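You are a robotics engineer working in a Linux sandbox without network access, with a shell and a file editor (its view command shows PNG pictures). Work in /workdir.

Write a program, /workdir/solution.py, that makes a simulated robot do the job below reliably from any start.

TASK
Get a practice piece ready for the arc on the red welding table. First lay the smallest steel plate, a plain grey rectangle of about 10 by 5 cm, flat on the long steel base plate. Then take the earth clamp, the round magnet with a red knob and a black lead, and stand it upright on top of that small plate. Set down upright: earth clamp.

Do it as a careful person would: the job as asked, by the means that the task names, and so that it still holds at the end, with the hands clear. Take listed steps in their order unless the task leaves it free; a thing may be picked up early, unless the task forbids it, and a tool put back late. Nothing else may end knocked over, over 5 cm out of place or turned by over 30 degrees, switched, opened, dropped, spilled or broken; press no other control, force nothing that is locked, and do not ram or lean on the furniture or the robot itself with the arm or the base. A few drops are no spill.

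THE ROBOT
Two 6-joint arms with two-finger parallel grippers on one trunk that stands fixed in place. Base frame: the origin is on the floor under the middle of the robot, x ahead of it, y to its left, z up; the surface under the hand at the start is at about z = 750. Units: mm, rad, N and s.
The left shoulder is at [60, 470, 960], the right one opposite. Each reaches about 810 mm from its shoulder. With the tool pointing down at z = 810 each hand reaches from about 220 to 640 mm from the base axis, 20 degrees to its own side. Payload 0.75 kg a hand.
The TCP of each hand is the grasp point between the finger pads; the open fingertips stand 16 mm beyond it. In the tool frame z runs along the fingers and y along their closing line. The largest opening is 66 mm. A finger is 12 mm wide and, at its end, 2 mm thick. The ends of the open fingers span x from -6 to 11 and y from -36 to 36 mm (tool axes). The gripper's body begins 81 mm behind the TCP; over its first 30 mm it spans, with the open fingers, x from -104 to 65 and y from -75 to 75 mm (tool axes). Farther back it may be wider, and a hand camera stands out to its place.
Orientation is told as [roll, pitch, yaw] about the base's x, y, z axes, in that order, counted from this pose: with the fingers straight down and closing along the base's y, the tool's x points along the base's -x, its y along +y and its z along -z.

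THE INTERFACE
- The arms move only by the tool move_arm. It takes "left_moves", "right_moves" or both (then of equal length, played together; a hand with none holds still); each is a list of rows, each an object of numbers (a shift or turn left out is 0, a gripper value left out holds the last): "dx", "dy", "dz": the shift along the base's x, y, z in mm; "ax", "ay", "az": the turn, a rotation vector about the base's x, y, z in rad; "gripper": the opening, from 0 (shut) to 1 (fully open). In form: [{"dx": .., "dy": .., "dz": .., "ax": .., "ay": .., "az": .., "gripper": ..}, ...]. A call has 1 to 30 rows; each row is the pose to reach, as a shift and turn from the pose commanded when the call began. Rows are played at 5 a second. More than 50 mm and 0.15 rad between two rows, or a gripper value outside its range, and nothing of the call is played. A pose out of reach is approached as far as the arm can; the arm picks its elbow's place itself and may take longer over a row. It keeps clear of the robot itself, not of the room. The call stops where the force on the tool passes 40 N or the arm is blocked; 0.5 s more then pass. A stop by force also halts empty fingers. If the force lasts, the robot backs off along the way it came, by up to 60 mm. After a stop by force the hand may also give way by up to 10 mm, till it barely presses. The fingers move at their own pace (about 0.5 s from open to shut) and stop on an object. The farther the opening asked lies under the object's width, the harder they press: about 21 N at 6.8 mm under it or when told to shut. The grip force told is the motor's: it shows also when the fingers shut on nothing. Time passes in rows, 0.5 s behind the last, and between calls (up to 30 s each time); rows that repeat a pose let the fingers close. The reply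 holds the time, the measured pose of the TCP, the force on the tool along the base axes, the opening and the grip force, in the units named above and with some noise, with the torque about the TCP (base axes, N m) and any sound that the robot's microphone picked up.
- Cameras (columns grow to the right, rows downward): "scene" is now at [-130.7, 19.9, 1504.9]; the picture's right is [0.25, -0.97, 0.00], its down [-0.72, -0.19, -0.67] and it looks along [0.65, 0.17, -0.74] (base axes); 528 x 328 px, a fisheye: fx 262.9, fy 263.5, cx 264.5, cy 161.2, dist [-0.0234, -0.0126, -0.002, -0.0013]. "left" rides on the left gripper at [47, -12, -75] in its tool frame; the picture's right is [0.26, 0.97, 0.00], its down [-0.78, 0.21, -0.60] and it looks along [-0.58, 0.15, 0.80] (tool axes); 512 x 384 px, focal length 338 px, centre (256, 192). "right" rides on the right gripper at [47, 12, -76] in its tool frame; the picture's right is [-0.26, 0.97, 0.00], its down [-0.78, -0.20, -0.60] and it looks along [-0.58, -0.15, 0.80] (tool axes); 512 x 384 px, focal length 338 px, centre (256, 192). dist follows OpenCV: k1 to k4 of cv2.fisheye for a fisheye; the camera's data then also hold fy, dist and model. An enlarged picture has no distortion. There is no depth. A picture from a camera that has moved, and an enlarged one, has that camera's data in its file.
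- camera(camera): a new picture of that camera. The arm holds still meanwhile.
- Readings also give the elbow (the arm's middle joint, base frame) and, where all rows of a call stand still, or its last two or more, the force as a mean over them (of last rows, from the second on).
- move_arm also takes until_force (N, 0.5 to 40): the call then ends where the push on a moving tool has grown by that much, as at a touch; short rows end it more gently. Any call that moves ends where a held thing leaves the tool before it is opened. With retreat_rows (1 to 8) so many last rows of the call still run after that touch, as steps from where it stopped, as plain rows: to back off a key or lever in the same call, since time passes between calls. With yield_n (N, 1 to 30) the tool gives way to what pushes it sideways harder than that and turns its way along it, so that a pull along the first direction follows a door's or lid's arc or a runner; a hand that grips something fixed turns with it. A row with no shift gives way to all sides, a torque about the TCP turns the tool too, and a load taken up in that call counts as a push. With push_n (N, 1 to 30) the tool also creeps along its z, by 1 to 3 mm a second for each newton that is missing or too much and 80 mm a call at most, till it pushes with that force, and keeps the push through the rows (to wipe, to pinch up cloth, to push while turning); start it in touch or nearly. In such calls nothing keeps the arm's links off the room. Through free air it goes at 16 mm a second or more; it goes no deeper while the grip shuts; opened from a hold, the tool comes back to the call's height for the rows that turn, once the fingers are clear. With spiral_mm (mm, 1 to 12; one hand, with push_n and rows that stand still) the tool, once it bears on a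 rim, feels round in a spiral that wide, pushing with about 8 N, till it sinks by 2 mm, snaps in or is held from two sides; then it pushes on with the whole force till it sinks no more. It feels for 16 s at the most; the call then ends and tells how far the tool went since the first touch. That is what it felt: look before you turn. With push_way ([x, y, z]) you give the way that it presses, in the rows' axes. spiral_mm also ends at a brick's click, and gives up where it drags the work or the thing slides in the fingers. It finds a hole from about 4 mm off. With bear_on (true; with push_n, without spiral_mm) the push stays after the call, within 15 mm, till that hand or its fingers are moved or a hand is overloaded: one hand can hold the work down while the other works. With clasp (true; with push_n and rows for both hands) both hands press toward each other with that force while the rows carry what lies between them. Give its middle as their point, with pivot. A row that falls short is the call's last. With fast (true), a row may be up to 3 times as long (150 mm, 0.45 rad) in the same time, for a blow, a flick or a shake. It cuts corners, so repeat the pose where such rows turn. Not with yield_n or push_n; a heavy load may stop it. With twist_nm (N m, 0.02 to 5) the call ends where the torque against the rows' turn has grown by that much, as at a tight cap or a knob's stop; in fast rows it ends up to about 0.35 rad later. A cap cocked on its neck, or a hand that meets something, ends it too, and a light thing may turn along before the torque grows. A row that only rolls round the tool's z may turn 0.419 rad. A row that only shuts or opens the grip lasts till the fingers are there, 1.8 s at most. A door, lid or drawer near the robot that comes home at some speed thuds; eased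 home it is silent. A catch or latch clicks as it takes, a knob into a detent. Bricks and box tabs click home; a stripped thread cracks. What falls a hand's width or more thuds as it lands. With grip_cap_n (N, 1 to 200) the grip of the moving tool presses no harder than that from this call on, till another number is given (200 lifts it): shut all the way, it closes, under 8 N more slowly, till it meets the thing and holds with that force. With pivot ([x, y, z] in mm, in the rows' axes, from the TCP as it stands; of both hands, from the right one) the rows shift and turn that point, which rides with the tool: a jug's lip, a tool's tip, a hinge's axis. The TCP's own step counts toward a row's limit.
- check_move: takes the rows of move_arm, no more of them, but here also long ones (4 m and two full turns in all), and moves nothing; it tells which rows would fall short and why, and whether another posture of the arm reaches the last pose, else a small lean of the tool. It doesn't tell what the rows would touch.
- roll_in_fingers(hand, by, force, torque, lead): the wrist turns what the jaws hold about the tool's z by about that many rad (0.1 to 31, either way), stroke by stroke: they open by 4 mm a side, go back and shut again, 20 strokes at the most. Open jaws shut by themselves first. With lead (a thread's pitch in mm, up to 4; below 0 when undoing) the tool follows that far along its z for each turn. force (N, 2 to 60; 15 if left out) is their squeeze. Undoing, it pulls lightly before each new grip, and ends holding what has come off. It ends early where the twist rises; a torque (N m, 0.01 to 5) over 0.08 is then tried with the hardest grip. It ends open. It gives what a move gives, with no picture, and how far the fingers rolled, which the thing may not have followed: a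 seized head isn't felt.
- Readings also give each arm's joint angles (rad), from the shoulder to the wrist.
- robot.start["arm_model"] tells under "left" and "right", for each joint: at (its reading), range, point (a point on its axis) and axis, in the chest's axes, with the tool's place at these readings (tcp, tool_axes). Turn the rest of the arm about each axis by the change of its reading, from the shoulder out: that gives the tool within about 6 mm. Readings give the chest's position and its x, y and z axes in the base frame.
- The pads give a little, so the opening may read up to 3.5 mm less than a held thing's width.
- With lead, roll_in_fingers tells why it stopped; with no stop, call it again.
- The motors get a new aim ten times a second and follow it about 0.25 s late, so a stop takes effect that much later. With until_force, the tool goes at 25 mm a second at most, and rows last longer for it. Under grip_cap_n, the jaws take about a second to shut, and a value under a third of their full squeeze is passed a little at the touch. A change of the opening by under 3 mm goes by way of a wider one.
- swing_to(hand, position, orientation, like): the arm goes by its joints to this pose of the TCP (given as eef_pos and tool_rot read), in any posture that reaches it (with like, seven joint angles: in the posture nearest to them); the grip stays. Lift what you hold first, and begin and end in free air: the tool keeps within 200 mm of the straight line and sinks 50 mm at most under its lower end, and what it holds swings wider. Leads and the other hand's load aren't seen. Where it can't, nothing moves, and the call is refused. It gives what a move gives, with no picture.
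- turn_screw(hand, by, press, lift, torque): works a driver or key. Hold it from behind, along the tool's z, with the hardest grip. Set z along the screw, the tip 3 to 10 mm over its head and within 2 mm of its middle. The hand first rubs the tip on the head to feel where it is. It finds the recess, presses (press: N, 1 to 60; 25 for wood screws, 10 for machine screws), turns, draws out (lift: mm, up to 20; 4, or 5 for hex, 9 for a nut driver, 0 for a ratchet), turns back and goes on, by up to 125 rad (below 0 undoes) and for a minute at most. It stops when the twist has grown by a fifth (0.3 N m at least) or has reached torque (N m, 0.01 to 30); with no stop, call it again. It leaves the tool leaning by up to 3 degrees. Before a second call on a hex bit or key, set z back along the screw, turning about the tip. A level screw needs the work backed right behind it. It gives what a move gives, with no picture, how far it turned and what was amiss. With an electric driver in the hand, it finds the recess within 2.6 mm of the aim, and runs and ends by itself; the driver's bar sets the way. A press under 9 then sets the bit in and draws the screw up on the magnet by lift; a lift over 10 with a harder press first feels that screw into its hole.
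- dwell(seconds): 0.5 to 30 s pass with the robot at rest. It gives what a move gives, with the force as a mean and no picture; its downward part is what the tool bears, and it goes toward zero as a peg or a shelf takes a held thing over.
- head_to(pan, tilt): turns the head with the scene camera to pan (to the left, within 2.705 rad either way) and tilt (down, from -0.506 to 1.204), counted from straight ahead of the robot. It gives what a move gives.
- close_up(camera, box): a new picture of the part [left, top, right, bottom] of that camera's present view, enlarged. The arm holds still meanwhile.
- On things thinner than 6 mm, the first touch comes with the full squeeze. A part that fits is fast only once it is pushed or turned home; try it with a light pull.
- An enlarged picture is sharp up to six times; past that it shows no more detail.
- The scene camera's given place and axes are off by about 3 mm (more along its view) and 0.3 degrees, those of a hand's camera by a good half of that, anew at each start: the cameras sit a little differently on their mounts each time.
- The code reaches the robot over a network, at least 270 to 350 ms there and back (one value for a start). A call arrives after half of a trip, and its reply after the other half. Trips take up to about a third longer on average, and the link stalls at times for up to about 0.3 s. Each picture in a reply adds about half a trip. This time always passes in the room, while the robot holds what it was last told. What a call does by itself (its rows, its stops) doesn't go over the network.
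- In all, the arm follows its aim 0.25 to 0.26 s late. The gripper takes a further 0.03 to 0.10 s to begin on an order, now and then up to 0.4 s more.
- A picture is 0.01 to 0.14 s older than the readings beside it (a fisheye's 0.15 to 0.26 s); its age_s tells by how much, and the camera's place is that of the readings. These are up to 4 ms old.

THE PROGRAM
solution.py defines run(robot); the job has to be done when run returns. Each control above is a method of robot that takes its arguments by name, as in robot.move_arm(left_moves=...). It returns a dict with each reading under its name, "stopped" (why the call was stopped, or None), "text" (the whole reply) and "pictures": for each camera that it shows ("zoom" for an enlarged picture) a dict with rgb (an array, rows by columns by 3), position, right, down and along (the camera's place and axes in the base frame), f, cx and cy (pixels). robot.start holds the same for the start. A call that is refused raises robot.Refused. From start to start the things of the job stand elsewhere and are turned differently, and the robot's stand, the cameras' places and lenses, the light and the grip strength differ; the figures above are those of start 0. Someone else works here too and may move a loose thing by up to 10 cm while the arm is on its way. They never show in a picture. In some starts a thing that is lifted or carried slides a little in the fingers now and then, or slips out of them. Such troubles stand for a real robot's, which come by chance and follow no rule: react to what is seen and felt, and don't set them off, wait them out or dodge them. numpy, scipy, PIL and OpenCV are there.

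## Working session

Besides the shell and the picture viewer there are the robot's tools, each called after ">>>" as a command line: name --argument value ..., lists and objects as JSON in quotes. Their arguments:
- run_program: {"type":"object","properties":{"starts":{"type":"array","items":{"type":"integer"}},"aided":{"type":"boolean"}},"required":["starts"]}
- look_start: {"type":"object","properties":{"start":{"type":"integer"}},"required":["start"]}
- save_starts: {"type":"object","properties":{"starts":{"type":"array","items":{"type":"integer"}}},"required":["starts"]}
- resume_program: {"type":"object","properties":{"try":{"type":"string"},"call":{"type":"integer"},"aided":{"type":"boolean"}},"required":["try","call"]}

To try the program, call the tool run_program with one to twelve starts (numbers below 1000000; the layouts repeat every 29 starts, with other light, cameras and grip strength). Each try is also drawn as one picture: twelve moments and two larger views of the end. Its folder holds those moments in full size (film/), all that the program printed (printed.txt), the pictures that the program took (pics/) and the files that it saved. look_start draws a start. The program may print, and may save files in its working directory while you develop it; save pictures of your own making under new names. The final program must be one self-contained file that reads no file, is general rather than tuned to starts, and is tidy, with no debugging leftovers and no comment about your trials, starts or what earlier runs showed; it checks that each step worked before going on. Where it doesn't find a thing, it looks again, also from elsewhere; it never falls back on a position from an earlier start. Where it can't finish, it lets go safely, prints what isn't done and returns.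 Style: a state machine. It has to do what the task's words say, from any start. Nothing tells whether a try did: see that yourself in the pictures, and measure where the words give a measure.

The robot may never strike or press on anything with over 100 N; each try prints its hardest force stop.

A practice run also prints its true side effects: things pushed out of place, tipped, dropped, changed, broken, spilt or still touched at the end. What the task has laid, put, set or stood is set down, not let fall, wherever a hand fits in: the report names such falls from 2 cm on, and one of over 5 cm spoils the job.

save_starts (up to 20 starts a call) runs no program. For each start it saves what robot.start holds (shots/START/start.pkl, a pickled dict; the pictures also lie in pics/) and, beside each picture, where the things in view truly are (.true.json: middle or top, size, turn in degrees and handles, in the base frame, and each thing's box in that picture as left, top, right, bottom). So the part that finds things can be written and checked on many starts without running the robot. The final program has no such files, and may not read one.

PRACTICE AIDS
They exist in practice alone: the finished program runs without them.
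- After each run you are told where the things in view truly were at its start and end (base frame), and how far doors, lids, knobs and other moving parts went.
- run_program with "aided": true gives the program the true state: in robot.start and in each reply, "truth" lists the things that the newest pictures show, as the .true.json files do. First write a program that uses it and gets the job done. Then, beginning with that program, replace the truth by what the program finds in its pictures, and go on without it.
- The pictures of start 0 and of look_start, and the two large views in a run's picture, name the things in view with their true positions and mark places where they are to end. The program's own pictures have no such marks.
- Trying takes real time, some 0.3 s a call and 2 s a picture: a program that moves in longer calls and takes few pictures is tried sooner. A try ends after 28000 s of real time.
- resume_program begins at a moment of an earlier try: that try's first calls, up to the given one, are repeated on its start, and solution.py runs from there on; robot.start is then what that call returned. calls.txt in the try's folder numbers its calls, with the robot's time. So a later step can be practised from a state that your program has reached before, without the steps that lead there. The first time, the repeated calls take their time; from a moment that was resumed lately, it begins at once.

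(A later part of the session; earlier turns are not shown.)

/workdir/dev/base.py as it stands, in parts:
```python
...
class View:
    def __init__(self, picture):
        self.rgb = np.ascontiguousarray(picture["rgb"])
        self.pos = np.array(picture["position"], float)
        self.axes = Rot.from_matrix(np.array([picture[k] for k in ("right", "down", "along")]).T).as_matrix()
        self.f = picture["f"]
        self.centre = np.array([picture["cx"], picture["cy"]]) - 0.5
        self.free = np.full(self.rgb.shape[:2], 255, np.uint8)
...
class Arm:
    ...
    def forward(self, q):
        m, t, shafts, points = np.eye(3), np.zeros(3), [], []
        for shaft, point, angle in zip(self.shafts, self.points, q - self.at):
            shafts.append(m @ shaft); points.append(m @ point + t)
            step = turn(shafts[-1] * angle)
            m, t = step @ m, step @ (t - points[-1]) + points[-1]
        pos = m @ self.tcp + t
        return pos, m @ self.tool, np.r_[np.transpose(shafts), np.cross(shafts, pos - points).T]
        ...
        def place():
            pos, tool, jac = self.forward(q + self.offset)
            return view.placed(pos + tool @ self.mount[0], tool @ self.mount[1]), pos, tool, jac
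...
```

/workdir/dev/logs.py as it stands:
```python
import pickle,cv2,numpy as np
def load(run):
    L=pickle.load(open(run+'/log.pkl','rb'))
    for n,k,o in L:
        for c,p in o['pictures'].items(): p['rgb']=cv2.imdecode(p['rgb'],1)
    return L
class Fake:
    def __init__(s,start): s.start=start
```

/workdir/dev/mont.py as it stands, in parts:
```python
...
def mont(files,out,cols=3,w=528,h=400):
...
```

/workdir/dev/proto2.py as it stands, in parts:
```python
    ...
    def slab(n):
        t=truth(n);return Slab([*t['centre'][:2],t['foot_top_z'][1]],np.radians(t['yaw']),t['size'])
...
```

```bash
cd /workdir; grep -v '^$' runs/004_start0/printed.txt | cut -c1-220 | sed -n 1,175p
```

```text
#1 head_to {'pan': 0.05, 'tilt': 0.9} [('coupon', [347.0, 149.0, 753.0], -21.0, 0), (' clamp', [309.0, 9.0, 808.0], -90.0, 1)]
#2 camera {'camera': 'scene'} [('coupon', [347.0, 149.0, 753.0], -21.0, 0), (' clamp', [309.0, 9.0, 808.0], -90.0, 1)]
#3 t=4.9 right n=11 {} [330.0, -480.4, 1002.6] [0.016, 0.014, 0.002] F [13.0, 0.7, 3.6] w 66.2 0.0  
#4 t=7.4 left n=8 {} [332.5, 478.6, 1003.1] [-0.011, 0.004, 0.0] F [13.6, 0.2, 1.4] w 65.9 0.0  
#5 close_up {'camera': 'scene', 'box': [138, 101, 372, 229]} [('coupon', [347.0, 149.0, 753.0], -21.0, 0), (' clamp', [309.0, 9.0, 808.0], -90.0, 1)]
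#6 close_up {'camera': 'scene', 'box': [198, 163, 258, 211]} [('coupon', [347.0, 149.0, 753.0], -21.0, 0), (' clamp', [309.0, 9.0, 808.0], -90.0, 1)]
#7 close_up {'camera': 'scene', 'box': [238, 164, 300, 216]} [('coupon', [347.0, 149.0, 753.0], -21.0, 0), (' clamp', [309.0, 9.0, 808.0], -90.0, 1)]
#8 t=11.7 left n=10 {} [343.7, 153.7, 929.3] [0.005, -0.007, -0.497] F [-10.6, 12.3, -3.2] w 65.9 0.0  
#9 camera {'camera': 'left'} [('coupon', [347.0, 149.0, 753.0], -21.0, 0), (' clamp', [309.0, 9.0, 808.0], -90.0, 1)]
  reg [ 2.6 -5.9 -4.8] [  6.1 -10.3  -3.3] cc 0.68 off [ 3.1  1.1 -0.7 -6.7 -2.2  0.7] sd [0.2 0.3 0.4]
#10 t=15.9 left n=4 {} [344.7, 153.1, 871.9] [-0.08, 0.061, -0.281] F [2.2, -2.4, 6.4] w 65.9 0.0  
#11 t=17.2 left n=2 {} [342.9, 156.7, 865.9] [-0.072, 0.074, -0.269] F [2.6, -3.2, 4.8] w 65.9 0.0  
#12 camera {'camera': 'left'} [('coupon', [347.0, 149.0, 753.0], -21.0, 0), (' clamp', [309.0, 9.0, 808.0], -90.0, 1)]
  reg [-0.1 -0.2  0.1] [-0.3 -0.1  0.5] cc 0.62 off [ 3.2  0.9 -0.5 -6.8 -2.4  0.9] sd [0.3 0.3 0.6]
#13 t=20.3 left n=4 {} [344.5, 158.8, 805.8] [-0.065, 0.08, -0.248] F [3.5, -3.4, 5.7] w 65.9 0.1  
#14 t=21.5 left n=2 {} [344.3, 159.0, 804.7] [-0.066, 0.077, -0.251] F [2.3, -2.6, 5.1] w 65.9 0.1  
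#15 t=22.8 left n=2 {} [344.1, 159.1, 804.5] [-0.067, 0.077, -0.257] F [-2.5, 2.4, 3.2] w 65.9 0.1  
#16 t=24.1 left n=2 {} [344.7, 160.2, 804.3] [-0.063, 0.075, -0.257] F [-1.8, 2.2, 3.2] w 65.9 0.1  
#17 camera {'camera': 'left'} [('coupon', [347.0, 149.0, 753.0], -21.0, 0), (' clamp', [309.0, 9.0, 808.0], -90.0, 1)]
  reg [ 0.1 -0.1  0.2] [ 0.8 -0.   0.4] cc 0.73 off [ 3.2  1.  -0.7 -7.  -2.2  1.2] sd [0.5 0.4 0.7]
#18 t=26.9 left n=5 {} [347.4, 157.3, 783.2] [-0.065, 0.063, -0.253] F [1.5, -1.4, 5.8] w 65.9 0.1  
#19 t=28.2 left n=2 {} [345.9, 157.5, 780.7] [-0.061, 0.068, -0.255] F [3.7, -3.0, 4.0] w 65.9 0.0  
#20 t=29.4 left n=2 {} [344.3, 158.1, 778.6] [-0.068, 0.077, -0.256] F [0.9, -1.8, 4.6] w 65.9 0.1  
#21 t=30.7 left n=2 {} [344.7, 159.2, 778.0] [-0.065, 0.075, -0.257] F [3.4, -2.8, 3.0] w 65.9 0.0  
#22 camera {'camera': 'left'} [('coupon', [347.0, 149.0, 753.0], -21.0, 0), (' clamp', [309.0, 9.0, 808.0], -90.0, 1)]
  reg [ 0.  -0.1  0. ] [-0.2  0.4  0.4] cc 0.75 off [ 3.2  0.8 -0.5 -7.1 -2.3  1.4] sd [0.9 0.5 1. ]
#23 t=33.3 left n=4 {} [344.0, 159.7, 776.2] [-0.063, 0.077, -0.256] F [0.4, -0.9, 5.0] w 65.9 0.0  
    [345.58 150.46 770.97  -0.37   0.  ]
#24 t=35.0 left n=4 {} [344.2, 159.8, 773.8] [-0.061, 0.077, -0.257] F [0.8, 0.1, 5.4] w 65.9 0.0  
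    [345.73 150.49 768.58  -0.37   0.  ]
#25 t=36.6 left n=4 {} [344.5, 159.9, 770.9] [-0.062, 0.075, -0.255] F [3.2, -1.7, 4.9] w 65.9 0.0  
    [345.88 150.51 765.69  -0.37   0.  ]
#26 t=38.2 left n=4 {} [344.5, 159.9, 769.4] [-0.061, 0.075, -0.255] F [1.6, -1.9, 9.1] w 65.9 0.2  
    [345.84 150.47 764.19  -0.37   0.  ]
#27 t=39.9 left n=4 {} [344.6, 159.9, 769.4] [-0.063, 0.073, -0.255] F [-0.6, 0.5, 14.9] w 65.9 0.0  
    [345.89 150.44 764.2   -0.37  -0.  ]
#28 t=41.6 left n=4 {} [344.6, 159.9, 769.3] [-0.063, 0.073, -0.255] F [-2.4, 1.5, 19.3] w 65.9 0.1  
    [345.89 150.44 764.1   -0.37  -0.  ]
#29 camera {'camera': 'left'} [('coupon', [347.0, 149.0, 753.0], -21.0, 0), (' clamp', [309.0, 9.0, 808.0], -90.0, 1)]
  reg [-0.1 -0.1  0.1] [-0.6  0.1  0.4] cc 0.72 off [ 3.3  0.7 -0.3 -7.1 -2.5  1.5] sd [1.2 0.6 1.2]
#30 t=43.8 left n=3 {} [344.6, 160.0, 769.4] [-0.063, 0.073, -0.255] F [-1.8, -0.2, 10.9] w 65.9 0.1  
    [345.33 150.67 764.61  -0.37  -0.  ]
#31 t=45.4 left n=3 {} [345.6, 161.5, 769.2] [-0.058, 0.073, -0.251] F [-7.1, 7.2, 8.0] w 49.7 21.0  
    [346.45 152.09 764.47  -0.37  -0.  ]
#32 camera {'camera': 'left'} [('coupon', [349.0, 152.0, 753.0], -21.0, 0), (' clamp', [309.0, 9.0, 808.0], -90.0, 1)]
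  reg [-0.  -0.  -0.1] [-0.1 -0.1 -0.1] cc 0.54 off [ 3.3  0.7 -0.3 -7.1 -2.5  1.4] sd [1.4 1.  1.3]
#33 t=48.3 left n=6 {} [337.3, 164.2, 775.5] [-0.042, 0.124, -0.259] F [-1.7, 1.0, -11.7] w 49.7 21.6  
    [339.02 155.99 770.07  -0.37   0.05]
#34 t=50.2 left n=5 {} [345.7, 156.7, 796.0] [-0.066, 0.08, -0.253] F [-0.1, 0.7, -11.6] w 49.7 21.5  
#35 t=51.4 left n=2 {} [347.0, 156.2, 799.3] [-0.07, 0.071, -0.257] F [7.1, -7.2, -9.2] w 49.7 20.9  
#36 t=52.7 left n=2 {} [347.2, 155.9, 799.5] [-0.071, 0.07, -0.258] F [7.1, -7.6, -8.4] w 49.7 21.2  
#37 camera {'camera': 'left'} [('coupon', [351.0, 147.0, 783.0], -21.0, 2), (' clamp', [309.0, 9.0, 808.0], -90.0, 1)]
  reg [ 0.   0.2 -0. ] [ 1.2 -0.3 -0. ] cc 0.76 off [ 3.1  0.9 -0.7 -6.9 -2.2  1.1] sd [0.7 0.7 0.9]
#38 close_up {'camera': 'scene', 'box': [198, 163, 258, 211]} [('coupon', [351.0, 147.0, 784.0], -21.0, 2), (' clamp', [309.0, 9.0, 808.0], -90.0, 1)]
#39 t=57.6 left n=13 {} [508.7, 157.8, 805.5] [-0.085, 0.077, 0.059] F [-22.6, 12.8, -1.1] w 49.7 21.5  
#40 t=58.8 left n=2 {} [509.4, 158.6, 798.6] [-0.068, 0.096, 0.075] F [-22.5, 13.6, -0.1] w 49.7 21.4  
    [511.83 148.49 791.97   0.     0.  ]
#41 camera {'camera': 'left'} [('coupon', [514.0, 152.0, 782.0], 0.0, 1), (' clamp', [309.0, 9.0, 808.0], -90.0, 1)]
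  reg [ 0.1  0.1 -0.2] [-0.4  1.6  1. ] cc 0.56 off [ 3.   0.6 -0.4 -6.9 -2.1  0.9] sd [1.  1.  1.1]
#42 close_up {'camera': 'scene', 'box': [205, 124, 260, 163]} [('coupon', [514.0, 152.0, 782.0], 0.0, 1), (' clamp', [309.0, 9.0, 808.0], -90.0, 1)]
#43 t=62.2 left n=11 {'until_force': 6} [510.2, 158.2, 789.1] [-0.068, 0.096, 0.082] F [-1.0, 0.4, -2.0] w 49.7 21.2 stopped in row 6 (left hand): the force on the tool changed by as much as was asked; the commanded pose
    [512.01 149.61 783.44   0.01   0.  ]
#44 camera {'camera': 'left'} [('coupon', [515.0, 152.0, 773.0], 0.0, 1), (' clamp', [309.0, 9.0, 808.0], -90.0, 1)]
  reg [ 0.  -0.1 -0.2] [-0.   0.3 -0.2] cc 0.53 off [ 3.   0.5 -0.2 -7.  -2.3  0.7] sd [1.2 1.1 1.2]
#45 t=64.6 left n=3 {} [510.2, 158.3, 789.2] [-0.068, 0.096, 0.082] F [-4.4, 1.4, -0.6] w 65.6 0.1  
    [511.97 150.02 783.33   0.     0.  ]
#46 t=66.8 left n=7 {} [507.9, 159.3, 841.4] [-0.063, 0.115, 0.066] F [-2.5, 1.5, -8.7] w 65.6 0.0  
#47 camera {'camera': 'left'} [('coupon', [515.0, 152.0, 761.0], 0.0, 0), (' clamp', [309.0, 9.0, 808.0], -90.0, 1)]
  reg [-0.3  0.1 -0.2] [-0.5 -0.2  0.2] cc 0.57 off [ 3.   0.4  0.2 -6.7 -2.5  0.5] sd [0.4 0.5 0.6]
#48 t=71.3 left n=12 {} [334.0, 465.1, 1028.7] [-0.15, 0.01, 0.065] F [12.9, -0.3, 3.2] w 65.6 0.0  
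#49 close_up {'camera': 'scene', 'box': [138, 101, 372, 229]} [('coupon', [515.0, 152.0, 761.0], 0.0, 0), (' clamp', [309.0, 9.0, 808.0], -90.0, 1)]
#50 close_up {'camera': 'scene', 'box': [206, 129, 260, 167]} [('coupon', [515.0, 152.0, 761.0], 0.0, 0), (' clamp', [309.0, 9.0, 808.0], -90.0, 1)]
#51 t=75.8 left n=13 {} [304.3, 20.4, 923.4] [-0.015, 0.105, 0.052] F [-11.2, 20.0, -2.9] w 65.6 0.1  
#52 camera {'camera': 'left'} [('coupon', [515.0, 152.0, 761.0], 0.0, 0), (' clamp', [309.0, 9.0, 808.0], -90.0, 1)]
  reg [0.1 0.2 0.2] [ 2.8 -3.  -2.5] cc 0.59 off [ 2.8  1.5 -1.4 -6.6 -1.9  0.4] sd [0.2 0.3 0.5]
#53 t=79.5 left n=4 {} [306.0, 17.1, 878.3] [-0.03, 0.106, 0.072] F [-0.4, -1.0, 3.9] w 65.6 0.0  
#54 t=80.7 left n=2 {} [305.9, 19.5, 873.3] [-0.021, 0.112, 0.071] F [1.1, -4.3, 6.2] w 65.6 0.1  
#55 camera {'camera': 'left'} [('coupon', [515.0, 152.0, 761.0], 0.0, 0), (' clamp', [309.0, 9.0, 808.0], -90.0, 1)]
  reg [ 0.  -0.1  0. ] [0.2 0.4 0.4] cc 0.57 off [ 2.8  1.4 -1.4 -6.7 -1.9  0.5] sd [0.4 0.5 0.7]
#56 t=83.9 left n=5 {} [306.8, 19.4, 835.8] [-0.023, 0.115, 0.082] F [1.4, -4.1, 5.6] w 65.6 0.0  
#57 camera {'camera': 'left'} [('coupon', [515.0, 152.0, 761.0], 0.0, 0), (' clamp', [309.0, 9.0, 808.0], -90.0, 1)]
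  reg [-0.   0.1 -0.1] [0.3 0.8 0.4] cc 0.48 off [ 2.7  1.3 -1.2 -6.5 -1.9  0.2] sd [0.6 0.7 1.1]
#58 t=86.9 left n=3 {} [306.6, 19.9, 834.8] [-0.021, 0.113, 0.08] F [4.2, -6.0, 7.2] w 30.9 21.4  
#59 camera {'camera': 'left'} [('coupon', [515.0, 152.0, 761.0], 0.0, 0), (' clamp', [310.0, 10.0, 808.0], -91.0, 0)]
  reg [ 0.  -0.1  0.1] [0.4 0.3 0.1] cc 0.43 off [ 2.6  1.3 -1.2 -6.6 -2.   0.3] sd [0.8 1.1 1.5]
#60 t=89.7 left n=4 {} [306.2, 23.5, 837.5] [0.0, 0.119, 0.082] F [-7.6, 13.1, -4.4] w 30.9 20.7  
#61 t=91.2 left n=3 {} [307.0, 20.4, 842.0] [-0.007, 0.12, 0.084] F [-4.2, 9.2, -8.2] w 30.9 21.2  
#62 t=92.5 left n=2 {} [306.5, 18.3, 843.5] [-0.012, 0.117, 0.082] F [9.1, -11.5, -7.1] w 30.9 21.0  
#63 t=93.7 left n=2 {} [306.8, 17.0, 847.9] [-0.021, 0.11, 0.077] F [14.7, -20.4, -6.7] w 30.9 21.0  
    [309.7    7.77 840.57  -0.    -0.  ]
#64 camera {'camera': 'left'} [('coupon', [515.0, 152.0, 761.0], 0.0, 0), (' clamp', [310.0, 7.0, 822.0], -92.0, 0)]
  reg [-0. -0. -0.] [-0.5 -0.6  0.3] cc 0.38 off [ 2.7  1.3 -1.3 -6.6 -1.9  0.4] sd [0.9 1.  1.5]
#65 close_up {'camera': 'scene', 'box': [238, 164, 300, 216]} [('coupon', [515.0, 152.0, 761.0], 0.0, 0), (' clamp', [310.0, 7.0, 822.0], -92.0, 0)]
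#66 t=98.4 left n=11 {} [398.5, 86.8, 851.5] [-0.058, 0.119, 0.068] F [-6.1, 4.8, -8.2] w 30.9 20.8  
#67 close_up {'camera': 'scene', 'box': [218, 135, 279, 182]} [('coupon', [515.0, 152.0, 761.0], 0.0, 0), (' clamp', [401.0, 78.0, 824.0], -92.0, 6)]
#68 t=102.0 left n=11 {} [512.0, 156.7, 865.3] [-0.099, 0.078, 0.066] F [-16.4, 9.5, -3.2] w 30.9 20.8  
#69 t=103.6 left n=4 {} [512.5, 159.7, 853.6] [-0.084, 0.079, 0.066] F [-2.3, 2.0, 1.3] w 30.9 21.0  
#70 t=104.8 left n=2 {} [510.6, 160.9, 850.8] [-0.077, 0.084, 0.065] F [3.6, -2.4, 2.9] w 30.9 20.8  
#71 t=106.1 left n=2 {} [509.0, 161.1, 847.6] [-0.072, 0.091, 0.065] F [-7.7, 4.4, -0.2] w 30.9 20.7  
    [514.71 153.1  840.04   0.    -0.  ]
#72 camera {'camera': 'left'} [('coupon', [515.0, 152.0, 761.0], 0.0, 0), (' clamp', [510.0, 155.0, 819.0], -92.0, 7)]
  reg [ 0.3 -0.  -0. ] [-2.8 -0.7  2. ] cc 0.42 off [ 3.   0.8 -0.7 -6.8 -1.8  0.7] sd [0.7 1.  1.1]
#73 close_up {'camera': 'scene', 'box': [202, 114, 259, 153]} [('coupon', [515.0, 152.0, 761.0], 0.0, 0), (' clamp', [510.0, 155.0, 819.0], -92.0, 7)]
#74 t=109.7 left n=5 {} [508.0, 160.8, 828.6] [-0.061, 0.105, 0.065] F [-17.0, 10.3, 0.4] w 30.9 21.2  
#75 t=110.9 left n=2 {} [512.4, 158.7, 828.6] [-0.082, 0.094, 0.07] F [-6.0, 2.8, 0.6] w 30.9 21.4  
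#76 t=112.3 left n=2 {} [514.0, 160.7, 828.1] [-0.082, 0.093, 0.07] F [0.5, -0.2, -0.1] w 30.9 21.2  
#77 t=113.6 left n=2 {} [513.2, 163.1, 825.9] [-0.072, 0.09, 0.066] F [0.3, -0.3, -2.7] w 30.9 21.2  
    [515.8  154.22 820.25  -0.     0.  ]
#78 camera {'camera': 'left'} [('coupon', [515.0, 152.0, 761.0], 0.0, 0), (' clamp', [516.0, 156.0, 799.0], -92.0, 7)]
  reg [ 0. -0. -0.] [-0.1  0.3  0.3] cc 0.38 off [ 3.   0.7 -0.6 -6.9 -1.8  0.7] sd [1.  1.  1.4]
#79 close_up {'camera': 'scene', 'box': [203, 118, 259, 156]} [('coupon', [515.0, 152.0, 761.0], 0.0, 0), (' clamp', [515.0, 156.0, 799.0], -92.0, 7)]
#80 t=116.6 left n=6 {'until_force': 6} [513.2, 161.9, 825.2] [-0.073, 0.087, 0.066] F [6.4, -3.1, -0.2] w 30.9 21.0 stopped in row 3 (left hand): the force on the tool changed by as much as was asked; the commanded pose
    [515.62 153.26 819.88  -0.    -0.  ]
#81 camera {'camera': 'left'} [('coupon', [515.0, 152.0, 761.0], 0.0, 0), (' clamp', [516.0, 155.0, 798.0], -92.0, 6)]
  reg [-0. -0. -0.] [-0.1 -0.   0.1] cc 0.37 off [ 3.   0.7 -0.6 -6.9 -1.8  0.7] sd [1.  1.  1.4]
#82 close_up {'camera': 'scene', 'box': [204, 121, 260, 160]} [('coupon', [515.0, 152.0, 761.0], 0.0, 0), (' clamp', [515.0, 155.0, 798.0], -92.0, 6)]
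#83 t=119.8 left n=3 {} [512.9, 162.2, 824.7] [-0.073, 0.089, 0.063] F [4.8, -2.7, 0.8] w 65.8 0.2  
    [515.23 153.59 819.4   -0.01  -0.  ]
#84 camera {'camera': 'left'} [('coupon', [511.0, 154.0, 761.0], 7.0, 0), (' clamp', [508.0, 155.0, 792.0], -77.0, 2)]
  reg [-0.3 -0.1 -0. ] [-0.4  0.4  0.3] cc 0.52 off [ 3.   0.3  0.1 -6.7 -2.4  0.5] sd [0.5 0.6 0.7]
#85 t=123.3 left n=8 {} [511.9, 161.4, 889.5] [-0.058, 0.115, 0.049] F [-2.3, 2.5, -8.5] w 65.8 0.0  
#86 camera {'camera': 'left'} [('coupon', [511.0, 154.0, 761.0], 7.0, 0), (' clamp', [508.0, 155.0, 792.0], -77.0, 2)]
  reg [ 0.  -0.  -0.1] [-0.4 -0.4 -0.7] cc 0.65 off [ 3.   0.3  0.3 -6.7 -2.5  0.5] sd [0.3 0.5 0.6]
#87 t=130.8 left n=26 {} [327.5, 293.3, 975.8] [-0.031, -0.173, -2.614] F [11.4, -6.7, 0.1] w 65.8 0.0  
#88 camera {'camera': 'left'} [('coupon', [511.0, 154.0, 761.0], 7.0, 0), (' clamp', [508.0, 155.0, 792.0], -77.0, 2)]
  reg [-0.5  0.2  0. ] [-0.7 -5.9 -2.5] cc 0.49 off [ 3.6  0.9  0.1 -6.1 -3.   0.9] sd [1.4 1.  0.9]
#89 t=134.0 left n=5 {} [274.6, 208.8, 915.4] [0.005, -0.089, -2.609] F [2.9, -1.2, 5.9] w 65.8 0.1  
#90 camera {'camera': 'left'} [('coupon', [511.0, 154.0, 761.0], 7.0, 0), (' clamp', [508.0, 155.0, 792.0], -77.0, 2)]
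  reg [-0.1 -0.3  0.1] [ 2.7 -0.4  0.2] cc 0.4 off [ 3.4  1.  -0.2 -6.4 -3.2  0.9] sd [1.2 1.1 1.1]
#91 t=141.2 left n=26 {} [316.8, 473.3, 997.9] [-0.106, 0.063, 0.051] F [-5.8, -1.3, -7.6] w 65.8 0.1  
#92 close_up {'camera': 'scene', 'box': [138, 101, 372, 229]} [('coupon', [511.0, 154.0, 761.0], 7.0, 0), (' clamp', [508.0, 155.0, 792.0], -77.0, 2)]
#93 close_up {'camera': 'scene', 'box': [206, 129, 260, 167]} [('coupon', [511.0, 154.0, 761.0], 7.0, 0), (' clamp', [508.0, 155.0, 792.0], -77.0, 2)]
```

```bash
cd /workdir; cat > dev/v3.py <<'E'
import sys; sys.path.insert(0,'dev')
from logs import *; from mont import mont
from base import *
def field(rgb):
    tone=cv2.GaussianBlur(np.sqrt(rgb.astype(np.float32)),(0,0),0.8)
    gy,gx=np.gradient(tone,axis=(0,1))
    a,b=(gx*gx-gy*gy).sum(-1),(2*gx*gy).sum(-1)
    return np.sqrt(np.hypot(a,b))
def red(rgb):
    f=cv2.GaussianBlur(rgb.astype(np.float32),(0,0),0.8)
    return (f[...,0]-f[...,1:].max(-1))/(f[...,0]+20)
def col(a): return cv2.applyColorMap((np.clip(a,0,1)*255).astype(np.uint8),cv2.COLORMAP_TURBO)[...,::-1].copy()
ims=[]
for s in (4,16,18):
    L=load(f'runs/005_start{s}')
    P=[list(o['pictures'].values())[0]['rgb'] for n,k,o in L[5:] if o['pictures']]
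    ims+=[col(field(P[0])/1.5),col(red(P[0])),col(red(P[2])),col(red(P[7]))]
mont(ims,'dev/a.png',4,480,440)
E
python3 dev/v3.py
```

```text
(no output)
```

View /workdir/dev/a.png

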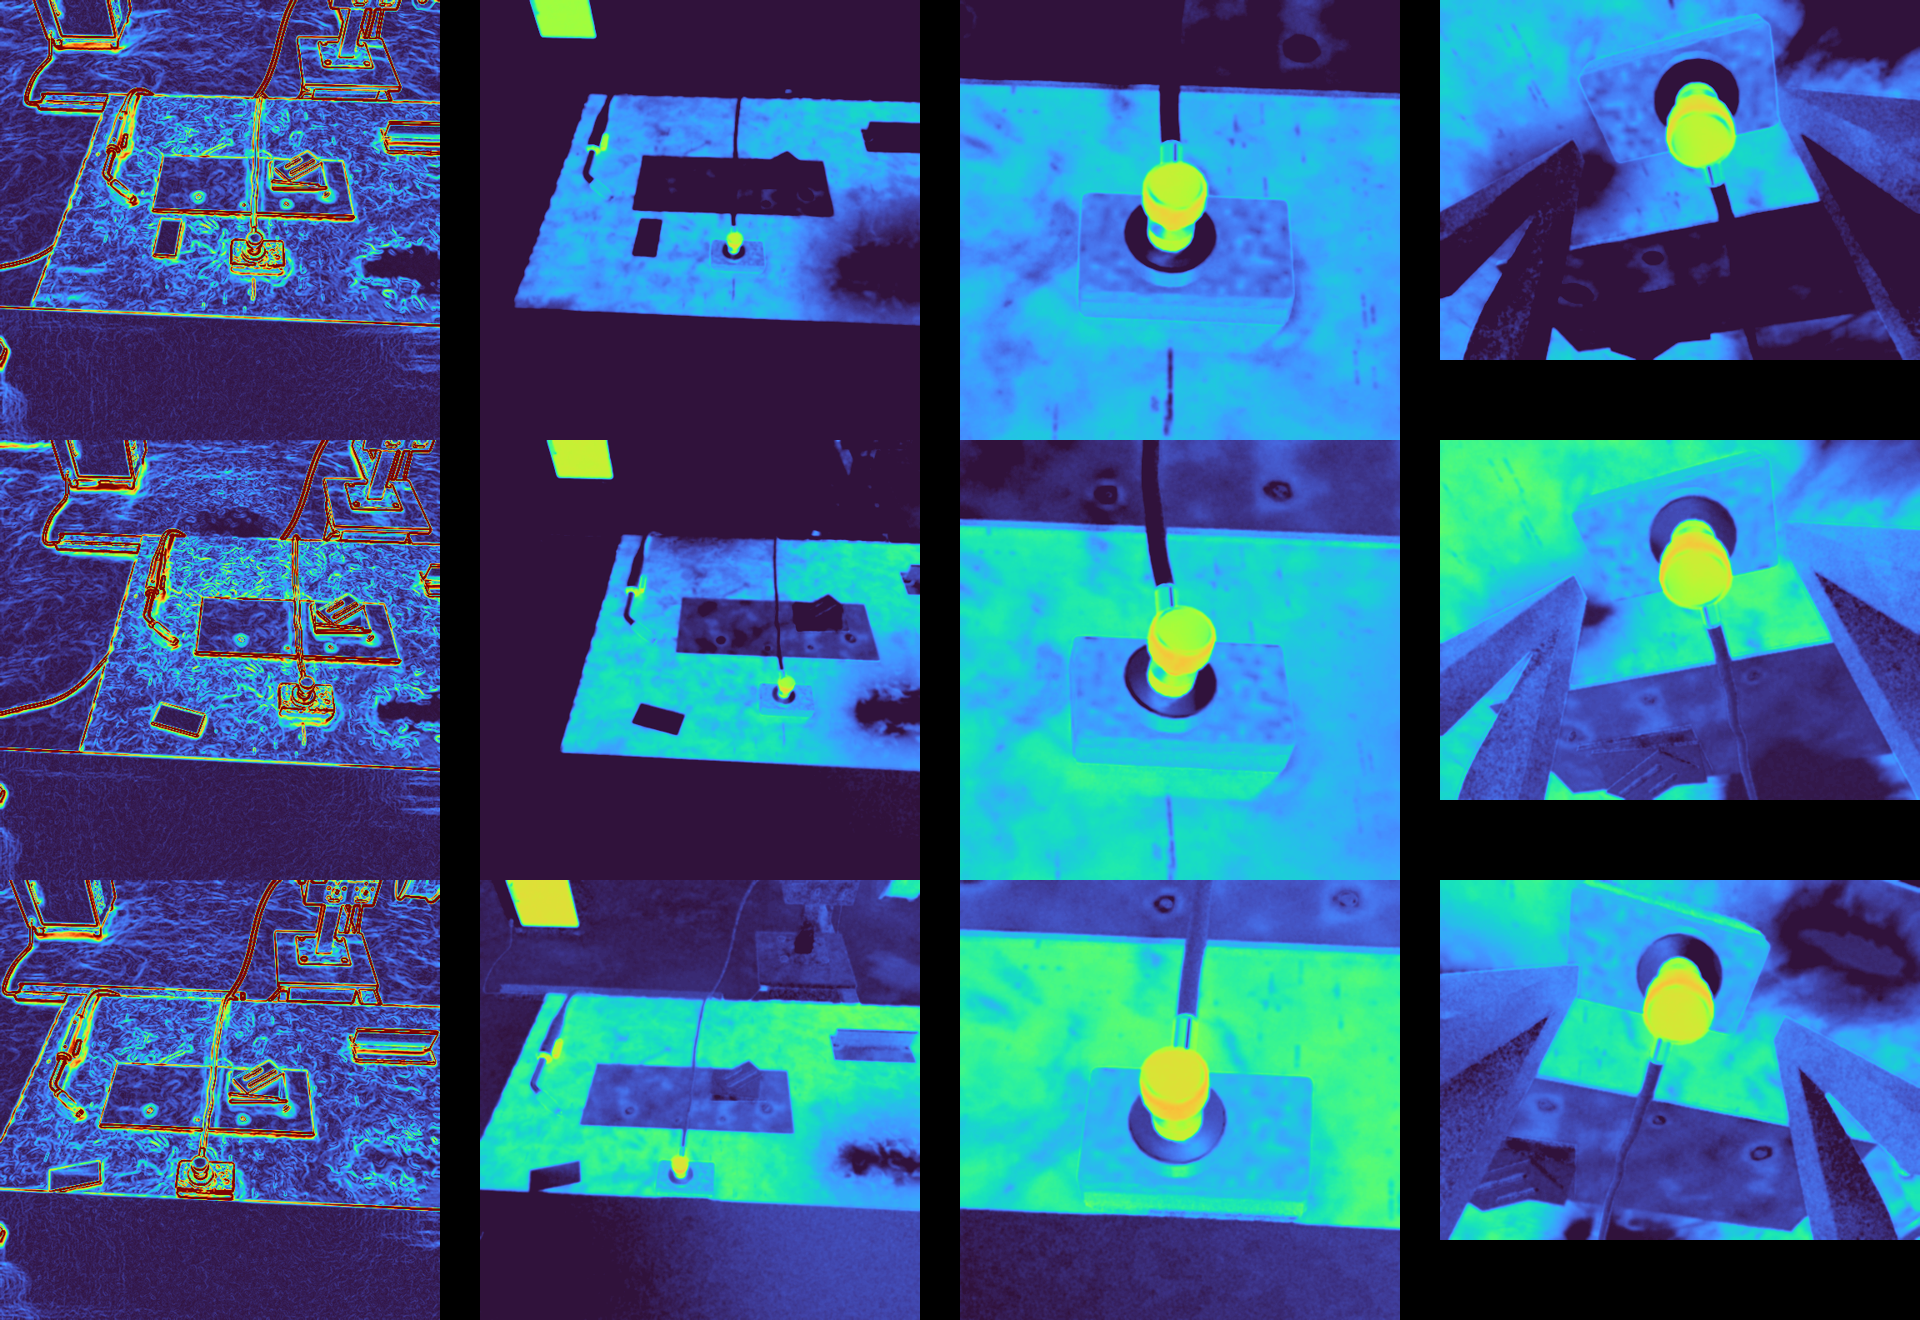

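```bash
cd /workdir; cat > dev/p1_see.py <<'E'
"""Lay the small steel plate on the base plate, then stand the earth clamp on it.

The head camera maps the table.  Hand pictures are matched to that map to learn where
the hand truly is, and each thing is measured again just before it is gripped or used.
Lengths are in mm.  A hand pose is [x, y, z, yaw, pitch]; pitch < 0 leans the tips forward.
"""
import copy
from dataclasses import dataclass

import cv2
import numpy as np
from scipy.spatial.transform import Rotation

TABLE = 750.0
AREA = np.array([[170.0, -480.0], [850.0, 520.0]])     # the part of the table that is mapped
STAND_FRONT, STAND_HEIGHTS = 182.0, (790.0, 835.0)     # the robot's stand overhangs the table

BASE_SIZE = np.array([470.0, 185.0, 8.0])
COUPON_SIZE = np.array([100.0, 50.0, 6.0])             # the small plate
KNOB_HEIGHT, KNOB_WIDTH = 47.0, 32.0                   # where the clamp is gripped
KNOB_RINGS = np.array([(13, 37), (16, 43), (16, 52), (13, 56)], float)     # radius, height
NECK_RINGS = np.array([(12, 14), (12, 23)], float)
DISC_RINGS = np.array([(24, 0), (23.5, 14)], float)

UP = np.array([0.0, 0.0, 1.0])


# ---------------------------------------------------------------- geometry

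def unit(v):
    return v / np.maximum(np.linalg.norm(v, axis=-1, keepdims=True), 1e-9)


def turn(vector):
    return Rotation.from_rotvec(vector).as_matrix()


def turn_vector(matrix):
    return Rotation.from_matrix(matrix).as_rotvec()


def wrap(angle, period=2 * np.pi):
    return (angle + period / 2) % period - period / 2


def heading(yaw):
    return np.stack([np.cos(yaw), np.sin(yaw), np.zeros_like(yaw, float)], -1)


def lattice(*ranges):
    return np.stack(np.meshgrid(*ranges, indexing="ij"), -1).astype(float)


def square(centre, half):
    return centre[:3] + lattice([-half, half], [-half, half], [0]).reshape(-1, 3)


def tool_axes(yaw, pitch):
    """The tool's x, y and z as columns."""
    yaw, pitch = np.broadcast_arrays(yaw, pitch)
    ahead, cos, sin = heading(yaw), np.cos(pitch)[..., None], np.sin(pitch)[..., None]
    return np.stack([sin * UP - cos * ahead, heading(yaw + np.pi / 2), -sin * ahead - cos * UP], -1)


def climb(score, start, spread, blurs):
    """Cross-entropy search for the best score(tries, blur), from blurred to sharp."""
    random = np.random.default_rng(0)
    mean, cover = np.array(start, float), np.diag(np.square(spread))
    for blur in np.repeat(blurs, 6):
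        tries = random.multivariate_normal(mean, cover, 40 * len(mean), check_valid="ignore")
        best = tries[np.argsort(-score(tries, blur))[:5 * len(mean)]]
        cover = 0.45 * cover + 0.55 * (best - mean).T @ (best - mean) / len(best)
        mean = best.mean(0)
    return mean


@dataclass
class Slab:
    """A steel plate: the middle of its top face and the way of its long side."""
    top: np.ndarray
    yaw: float
    size: np.ndarray

    def axes(self):
        return turn(self.yaw * UP)

    def local(self, points):
        return (points - self.top) @ self.axes()

    def outside(self, points):
        """How far points lie outside the outline; negative within it."""
        return (abs(self.local(points)) - self.size / 2)[..., :2].max(-1)

    def corners(self):
        box = lattice([-0.5, 0.5], [-0.5, 0.5], [-1, 0]).reshape(-1, 3)
        return self.top + (box * self.size) @ self.axes().T


@dataclass
class Clamp:
    """The earth clamp: the middle of its knob and the way from its foot to the knob."""
    knob: np.ndarray
    axis: np.ndarray

    def foot(self):
        return self.knob - KNOB_HEIGHT * self.axis

    def tilt(self):
        return np.arccos(np.clip(self.axis[2], -1, 1))

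    def hull(self):
        across = unit(np.cross(self.axis, [0.6, 0.8, 0.1]))
        ring = turn(np.outer(np.arange(12) * np.pi / 6, self.axis)) @ across
        return np.concatenate([self.foot() + z * self.axis + r * ring
                               for r, z in np.r_[DISC_RINGS, KNOB_RINGS]])


# ---------------------------------------------------------------- pictures

def blurred(image, sigma):
    return cv2.GaussianBlur(image, (0, 0), float(sigma)).reshape(image.shape)


def lookup(image, pixels):
    """Bilinear samples of an image at an array of (column, row) places."""
    places = pixels.reshape(-1, pixels.shape[-2], 2).astype(np.float32)
    values = cv2.remap(image, places, None, cv2.INTER_LINEAR)
    return values.reshape(pixels.shape[:-1] + image.shape[2:])


def edge_field(rgb):
    """Edge strength from 0 to 1, as a vector at twice the angle of the edge's normal."""
    down, right = np.gradient(blurred(np.sqrt(rgb.astype(np.float32)), 0.8), axis=(0, 1))
    field = np.stack([(right ** 2 - down ** 2).sum(-1), (2 * right * down).sum(-1)], -1)
    strength = np.sqrt(np.linalg.norm(field, axis=-1, keepdims=True))
    return field / (strength * (strength + 0.25) + 1e-6)


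def redness(rgb):
    log = np.log(rgb.astype(np.float32) + 10)
    return log[..., 0] - log[..., 1:].max(-1)


class View:
    """A pinhole picture, its camera's place, and which pixels are not covered."""

    def __init__(self, picture):
        self.rgb = np.ascontiguousarray(picture["rgb"])
        self.pos = np.array(picture["position"], float)
        axes = np.transpose([picture[name] for name in ("right", "down", "along")])
        self.axes = Rotation.from_matrix(axes).as_matrix()
        self.focal = picture["f"]
        self.centre = np.array([picture["cx"], picture["cy"]]) - 0.5
        self.free = np.full(self.rgb.shape[:2], 255, np.uint8)
        self.layers = {}

    def placed(self, pos, axes):
        other = copy.copy(self)
        other.pos, other.axes = pos, axes
        return other

    def project(self, points):
        local = (points - self.pos) @ self.axes
        return self.centre + self.focal * local[..., :2] / np.maximum(local[..., 2:], 1.0)

    def without(self, points, margin=5):
        """This view with the convex body round the points marked as covering it."""
        other = copy.copy(self)
        other.free = self.free.copy()
        hull = cv2.convexHull(self.project(points).round().astype(np.int32))
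        cv2.fillConvexPoly(other.free, hull, 0)
        cv2.polylines(other.free, [hull], True, 0, 2 * margin + 1)
        return other

    def shows(self, points):
        shown = lookup(self.free, self.project(points)) > 250
        ray = self.pos - points
        for height in STAND_HEIGHTS:
            share = (height - points[..., 2]) / np.maximum(ray[..., 2], 1.0)
            shown &= (share < 0) | (points[..., 0] + share * ray[..., 0] > STAND_FRONT + 2)
        return shown

    def colours(self, points, step):
        """The colours of a grid of points that lie step mm apart."""
        pixels = step * self.focal / np.linalg.norm(self.pos - points.mean((0, 1)))
        return lookup(self.layer(np.copy, np.clip(round(0.7 * pixels) / 2, 0.3, 3)), self.project(points))

    def layer(self, kind, blur):
        if (kind, blur) not in self.layers:
            self.layers[kind, blur] = blurred(kind(self.rgb), blur)
        return self.layers[kind, blur]

    def edge_match(self, pixels, normals, blur):
        """How strong the picture's edges are at these pixels, across these unit normals."""
        field = lookup(self.layer(edge_field, blur), pixels)
        x, y = normals[..., 0], normals[..., 1]
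        return np.maximum(field[..., 0] * (x * x - y * y) + field[..., 1] * 2 * x * y, 0)


# ---------------------------------------------------------------- finding things

def level_grid(centre, reach, step):
    span = np.arange(-reach, reach + step / 2, step)
    return centre + lattice(span, span, [0])[:, :, 0]


def search_slab(view, size, centre, reach, step, plain):
    """The best rectangle of that size near centre, seen from above, and its score."""
    points = level_grid(centre, step * np.ceil((reach + 0.6 * size[0]) / step), step)
    shown = view.shows(points) & (points[..., :2] < AREA[1] + 60).all(-1)
    shown = cv2.erode(shown.astype(np.float32), np.ones((3, 3)))
    layers = np.dstack([edge_field(view.colours(points, step)), shown])
    middle, (length, width) = len(points) // 2, (size[:2] / step / 2).round().astype(int)
    inset = int(np.ceil(9 / step))
    near = np.linalg.norm(points - centre, axis=-1) <= reach
    best = (-1.0, None)
    for yaw in np.linspace(0, np.pi, int(1.5 * length), endpoint=False):
        spin = cv2.getRotationMatrix2D((middle, middle), -np.degrees(yaw), 1)
        turned = cv2.warpAffine(layers, spin, shown.shape)
        seen = turned[..., 2]
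        across = turned[..., 0] * np.cos(2 * yaw) - turned[..., 1] * np.sin(2 * yaw)
        score = 1.0
        for axis, sign, away, half in ((1, 1, width, length), (0, -1, length, width)):
            line = cv2.dilate(np.maximum(sign * across, 0), np.ones(np.roll((3, 1), axis)))
            line = cv2.blur(seen * line + (1 - seen) * 0.35, tuple(np.roll((2 * half - 1, 1), axis).tolist()))
            score = score * np.roll(line, away, axis) * np.roll(line, -away, axis)
        score = np.sqrt(np.sqrt(np.maximum(score, 0)))
        inner = (2 * (width - inset) + 1, 2 * (length - inset) + 1)
        share = cv2.blur(seen, inner)
        if plain:
            score -= cv2.blur(seen * np.hypot(turned[..., 0], turned[..., 1]), inner) / (share + 1e-6)
        score[(share < 0.2) | ~near] = -1
        cell = np.unravel_index(score.argmax(), score.shape)
        if score[cell] > best[0]:
            top = centre + turn(yaw * UP) @ np.r_[np.array(cell) - middle, 0] * step
            best = (score[cell], Slab(top, yaw, size))
    return best


def fit_slab(view, slab):
    """The slab shifted and turned so that its edges lie on those in the picture."""
    points, ways = [], []
    for outward in heading(np.arange(4) * np.pi / 2):
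        way = np.cross(UP, outward)
        edge = (outward + np.linspace(-0.92, 0.92, 24)[:, None] * way) * slab.size / 2
        facing = (slab.local(view.pos) - edge[0]) @ outward > 0
        for depth in (0, slab.size[2]) if facing else (0,):
            points.append(edge - depth * UP)
            ways.append(np.tile(way, (len(edge), 1)))
    points, ways = np.concatenate(points), np.concatenate(ways)
    shown = view.shows(slab.top + points @ slab.axes().T)
    if shown.sum() < 10:
        return slab

    def score(tries, blur):
        axes = turn(tries[:, 2:] * UP).transpose(0, 2, 1)
        where = (np.c_[tries[:, :2], np.full(len(tries), slab.top[2])])[:, None] + points[shown] @ axes
        pixels = view.project(where)
        along = unit(view.project(where + ways[shown] @ axes) - pixels)
        return view.edge_match(pixels, along[..., ::-1] * [1, -1], blur).mean(-1)

    scale = view.focal / np.linalg.norm(slab.top - view.pos)
    x, y, yaw = climb(score, [*slab.top[:2], slab.yaw], [3.0, 3.0, 5 / slab.size[0]],
                      np.maximum(np.round([2 * scale, scale, 0.4 * scale]), 0.7))
    return Slab(np.array([x, y, slab.top[2]]), yaw, slab.size)


def slid(view, point, height):
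    """The point at that height which looks to be in the same place."""
    return view.pos + (point - view.pos) * (height - view.pos[2]) / (point[2] - view.pos[2])


def find_base(view):
    centre = np.r_[AREA.mean(0), TABLE + BASE_SIZE[2]]
    score, base = search_slab(view, BASE_SIZE, centre, 330, 5.0, plain=False)
    note("base", score)
    return fit_slab(view, base) if score > 0.5 else None


def find_coupon(view, base, near, reach):
    """The plain rectangle near that place, on the table or on the base plate."""
    low, high = TABLE + COUPON_SIZE[2], base.top[2] + COUPON_SIZE[2]
    centre = np.r_[near[:2], high if base.outside(near) < 0 else low]
    score, coupon = search_slab(view, COUPON_SIZE, centre, reach, 2.0, plain=True)
    note("coupon", score)
    if score < 0.25:
        return None
    coupon.top = slid(view, coupon.top, high if base.outside(coupon.top) < 0 else low)
    return fit_slab(view, coupon)


def outline(view, knobs, axes, rings):
    """Points on the outline of a turned part of the clamp, and their normals in the picture."""
    sight = knobs + axes * (rings[:, 1].mean() - KNOB_HEIGHT) - view.pos
    lean = rings[:, 0].max() / np.linalg.norm(sight, axis=-1)[:, None, None]
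    first = unit(np.cross(sight, view.axes[:, 1]))
    normals = heading(np.arange(36) * np.pi / 18) @ np.stack([first, np.cross(unit(sight), first), first], 1)
    normals -= lean * unit(sight)[:, None]
    along = (normals * axes[:, None]).sum(-1, keepdims=True)
    radial = normals - along * axes[:, None]
    ring = rings[(along * rings[:, 1] + np.linalg.norm(radial, axis=-1, keepdims=True) * rings[:, 0]).argmax(-1)]
    points = knobs[:, None] + axes[:, None] * (ring[..., 1:] - KNOB_HEIGHT) + unit(radial) * ring[..., :1]
    return points, unit(normals @ view.axes[:, :2])


def clamp_match(view, knobs, axes, blur):
    """How well the knob, the neck and the disc of each guess lie on the picture's edges."""
    matches = []
    for rings, red, covers in ((KNOB_RINGS, True, ()), (NECK_RINGS, True, ((0, 19),)),
                               (DISC_RINGS, False, ((0, 19), (-28, 13))),
                               (DISC_RINGS[1:], False, ((0, 19), (-28, 13)))):
        points, normals = outline(view, knobs, axes, rings)
        usual = points.mean(0)
        shown = view.shows(usual)
        for height, radius in covers:
            ball = (knobs + height * axes).mean(0) - view.pos
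            shown &= np.linalg.norm(np.cross(unit(usual - view.pos), ball), axis=-1) > radius
        pixels = view.project(points)
        if red:
            inside, outside = (lookup(view.layer(redness, blur), pixels + side * blur * normals) for side in (-1, 1))
            match = np.tanh((inside - outside) / 0.3)
        else:
            match = view.edge_match(pixels, normals, blur)
        matches.append((match * shown).sum(-1) / max(shown.sum(), 14))
    return np.array(matches)


def fit_clamp(view, guess, shift, depth, tilt):
    """The clamp's pose near a guess (within about these spreads), and the fit's score."""
    sight = unit(guess.knob - view.pos)
    first = unit(np.cross(sight, view.axes[:, 1]))
    ways = np.array([first, np.cross(sight, first), sight])
    sideways = unit(np.cross(guess.axis, first))
    leans = np.array([sideways, np.cross(guess.axis, sideways)])

    def poses(tries):
        return guess.knob + tries[:, :3] @ ways, unit(guess.axis + tries[:, 3:] @ leans)

    def score(tries, blur):
        return np.array([2.0, 0.7, 1.0, 1.0]) @ clamp_match(view, *poses(tries), blur) / 4.7

    scale = view.focal / np.linalg.norm(guess.knob - view.pos)
    blurs = np.maximum(np.round(np.array([2.0, 1.0, 0.5, 0.3]) * scale), 1)
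    best = climb(score, np.zeros(5), [shift, shift, depth, tilt, tilt], blurs)[None]
    knobs, axes = poses(best)
    note("clamp parts", clamp_match(view, knobs, axes, blurs[-1])[:, 0])
    return score(best, blurs[-1])[0], Clamp(knobs[0], axes[0])


def red_spots(view, centre, reach, count):
    """The places on the level through centre that look most like the red knob."""
    points = level_grid(centre, reach + 30, 2.0)
    red = redness(view.colours(points, 2.0))
    disc = cv2.getStructuringElement(cv2.MORPH_ELLIPSE, (11, 11))
    wide = cv2.getStructuringElement(cv2.MORPH_RECT, (31, 31))
    score = blurred(cv2.erode(red, disc), 2) - cv2.morphologyEx(cv2.dilate(red, disc), cv2.MORPH_OPEN, wide)
    score[~view.shows(points) | (np.linalg.norm(points - centre, axis=-1) > reach)] = -9
    spots = []
    for _ in range(count):
        cell = np.unravel_index(score.argmax(), score.shape)
        note("spot", score[cell])
        spots.append(points[cell])
        score[np.linalg.norm(points - points[cell], axis=-1) < 45] = -9
    return spots
E
cat > dev/t1.py <<'E'
import sys,time; sys.path.insert(0,'dev')
from logs import *; from mont import mont
exec(open('dev/p1_see.py').read())
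np.set_printoptions(precision=2,suppress=True,linewidth=170)
N=[]
def note(*a): N.append(a)
def pop():
    s=' '.join(f'{a}={np.round(b,2)}' for a,b in N); N.clear(); return s
def err(s,t): return np.r_[s.top[:2]-t['centre'][:2],np.degrees(wrap(s.yaw-np.radians(t['yaw']),np.pi))]
for s in (1,4,5,9,11,16,17,18):
    L=load(f'runs/005_start{s}')
    T={t['name']:t for t in L[5][2]['truth']}
    w,c,k=[View(L[i][2]['pictures']['zoom']) for i in (5,6,7)]
    t=time.time();b=find_base(w);print(s,'base',err(b,T['steel base plate']),pop(),round(time.time()-t,2))
    t=time.time();q=find_coupon(w,b,np.array([450,20,0.]),480);print('   wide',q and err(q,T['steel coupon']),pop(),round(time.time()-t,2))
    t=time.time();q=find_coupon(c,b,q.top,40);print('   near',q and err(q,T['steel coupon']),pop(),round(time.time()-t,2))
    kt=np.array(T['magnetic earth clamp']['centre'])+[-13,0,19]
    t=time.time();sp=red_spots(w,np.array([450,20,815.]),480,3);print('   spots',[slid(w,p,827)-kt for p in sp],pop(),round(time.time()-t,2))
    sp=red_spots(k,sp[0],40,1)
    t=time.time();sc,K=fit_clamp(k,Clamp(sp[0],UP),3,25,0.08);print('   clamp',round(sc,2),K.knob-kt,K.axis,pop(),round(time.time()-t,2))
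E
python3 dev/t1.py
```

```text
1 base [ 3.36 -3.89 -0.22] base=0.74 0.25
   wide [ 2.77 -1.45  0.24] coupon=0.72 0.63
   near [ 2.98 -0.98  0.16] coupon=0.77 0.14
   spots [array([ 7.35, -1.07,  0.  ]), array([335.5 , 372.27,   0.  ]), array([288.34, 372.27,   0.  ])] spot=0.23999999463558197 spot=0.20999999344348907 spot=0.1899999976158142 0.14
   clamp 0.67 [ 1.9  -1.96  1.67] [ 0. -0.  1.] spot=0.20000000298023224 clamp parts=[0.59 0.82 0.6  0.79] 0.32
4 base [-2.84  4.64  0.47] base=0.73 0.22
   wide [-3.75  4.34  0.13] coupon=0.71 0.67
   near [-3.81  4.7   0.19] coupon=0.78 0.12
   spots [array([3.42, 3.73, 0.  ]), array([278.52, 384.94,   0.  ]), array([325.67, 384.94,   0.  ])] spot=0.2800000011920929 spot=0.17000000178813934 spot=0.17000000178813934 0.07
   clamp 0.69 [-3.08  3.68  2.46] [ 0.01 -0.    1.  ] spot=0.2199999988079071 clamp parts=[0.62 0.81 0.63 0.79] 0.27
5 base [-1.83 -4.61 -0.16] base=0.77 0.25
   wide [-1.49 -3.99 -0.27] coupon=0.58 0.75
   near [-1.48 -3.79 -0.37] coupon=0.62 0.12
   spots [array([-49.84, 224.02,   0.  ]), array([372.63, 363.54,   0.  ]), array([292.06, 365.5 ,   0.  ])] spot=0.3100000023841858 spot=0.25 spot=0.2199999988079071 0.08
   clamp 0.0 [-109.03  158.18  -11.26] [0.06 0.04 1.  ] spot=-9.0 clamp parts=[0. 0. 0. 0.] 0.29
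9 base [ 0.6  -2.91  0.44] base=0.74 0.28
   wide [ 0.94 -3.1  -0.67] coupon=0.73 0.6
   near [ 0.92 -2.9  -0.25] coupon=0.79 0.12
   spots [array([ 59.31, 115.74,   0.  ]), array([334.41, 375.11,   0.  ]), array([285.29, 375.11,   0.  ])] spot=0.3100000023841858 spot=0.17000000178813934 spot=0.1599999964237213 0.08
   clamp 0.15 [ 5.69 99.59 69.36] [0.02 0.14 0.99] spot=-0.019999999552965164 clamp parts=[0.13 0.01 0.26 0.17] 0.29
11 base [ 9.81 -6.35  0.23] base=0.75 0.27
   wide [ 7.03 -3.   -0.27] coupon=0.38 0.6
   near [ 6.5  -3.23 -0.05] coupon=0.41 0.12
   spots [array([388.34, 370.3 ,   0.  ]), array([ 3.21, -5.  ,  0.  ]), array([303.85, 372.27,   0.  ])] spot=0.23999999463558197 spot=0.23999999463558197 spot=0.1899999976158142 0.08
   clamp 0.0 [336.21 305.61  -9.5 ] [0.06 0.04 1.  ] spot=-9.0 clamp parts=[0. 0. 0. 0.] 0.28
16 base [-5.99 -0.42 -0.06] base=0.78 0.26
   wide [-6.45  2.47 -0.11] coupon=0.72 0.57
   near [-6.82  2.55 -0.  ] coupon=0.74 0.12
   spots [array([-4.44, -0.41,  0.  ]), array([203.85, 392.58,   0.  ]), array([247.08, 329.7 ,   0.  ])] spot=0.20999999344348907 spot=0.11999999731779099 spot=0.09000000357627869 0.07
   clamp 0.64 [-9.53  1.16  7.04] [ 0.04 -0.01  1.  ] spot=0.18000000715255737 clamp parts=[0.51 0.83 0.64 0.77] 0.28
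17 base [-2.14 -5.47  0.11] base=0.76 0.29
   wide [ 677.6  -227.16   37.57] coupon=0.35 0.69
   near None coupon=-1.0 0.02
   spots [array([371.75, 368.34,   0.  ]), array([287.25, 370.3 ,   0.  ]), array([253.85, 309.39,   0.  ])] spot=0.20999999344348907 spot=0.17000000178813934 spot=0.1599999964237213 0.08
   clamp 0.0 [320.15 303.57  -9.41] [0.06 0.04 1.  ] spot=-9.0 clamp parts=[0. 0. 0. 0.] 0.27
18 base [-9.09  4.82 -0.07] base=0.74 0.27
   wide [-8.65  5.16  0.53] coupon=0.31 0.68
   near [-8.13  5.81 -0.12] coupon=0.35 0.13
   spots [array([368.69, 373.36,   0.  ]), array([286.16, 373.36,   0.  ]), array([-10.55,   3.94,   0.  ])] spot=0.27000001072883606 spot=0.27000001072883606 spot=0.23999999463558197 0.09
   clamp 0.0 [316.3  309.67  -9.62] [0.06 0.04 1.  ] spot=-9.0 clamp parts=[0. 0. 0. 0.] 0.27
```

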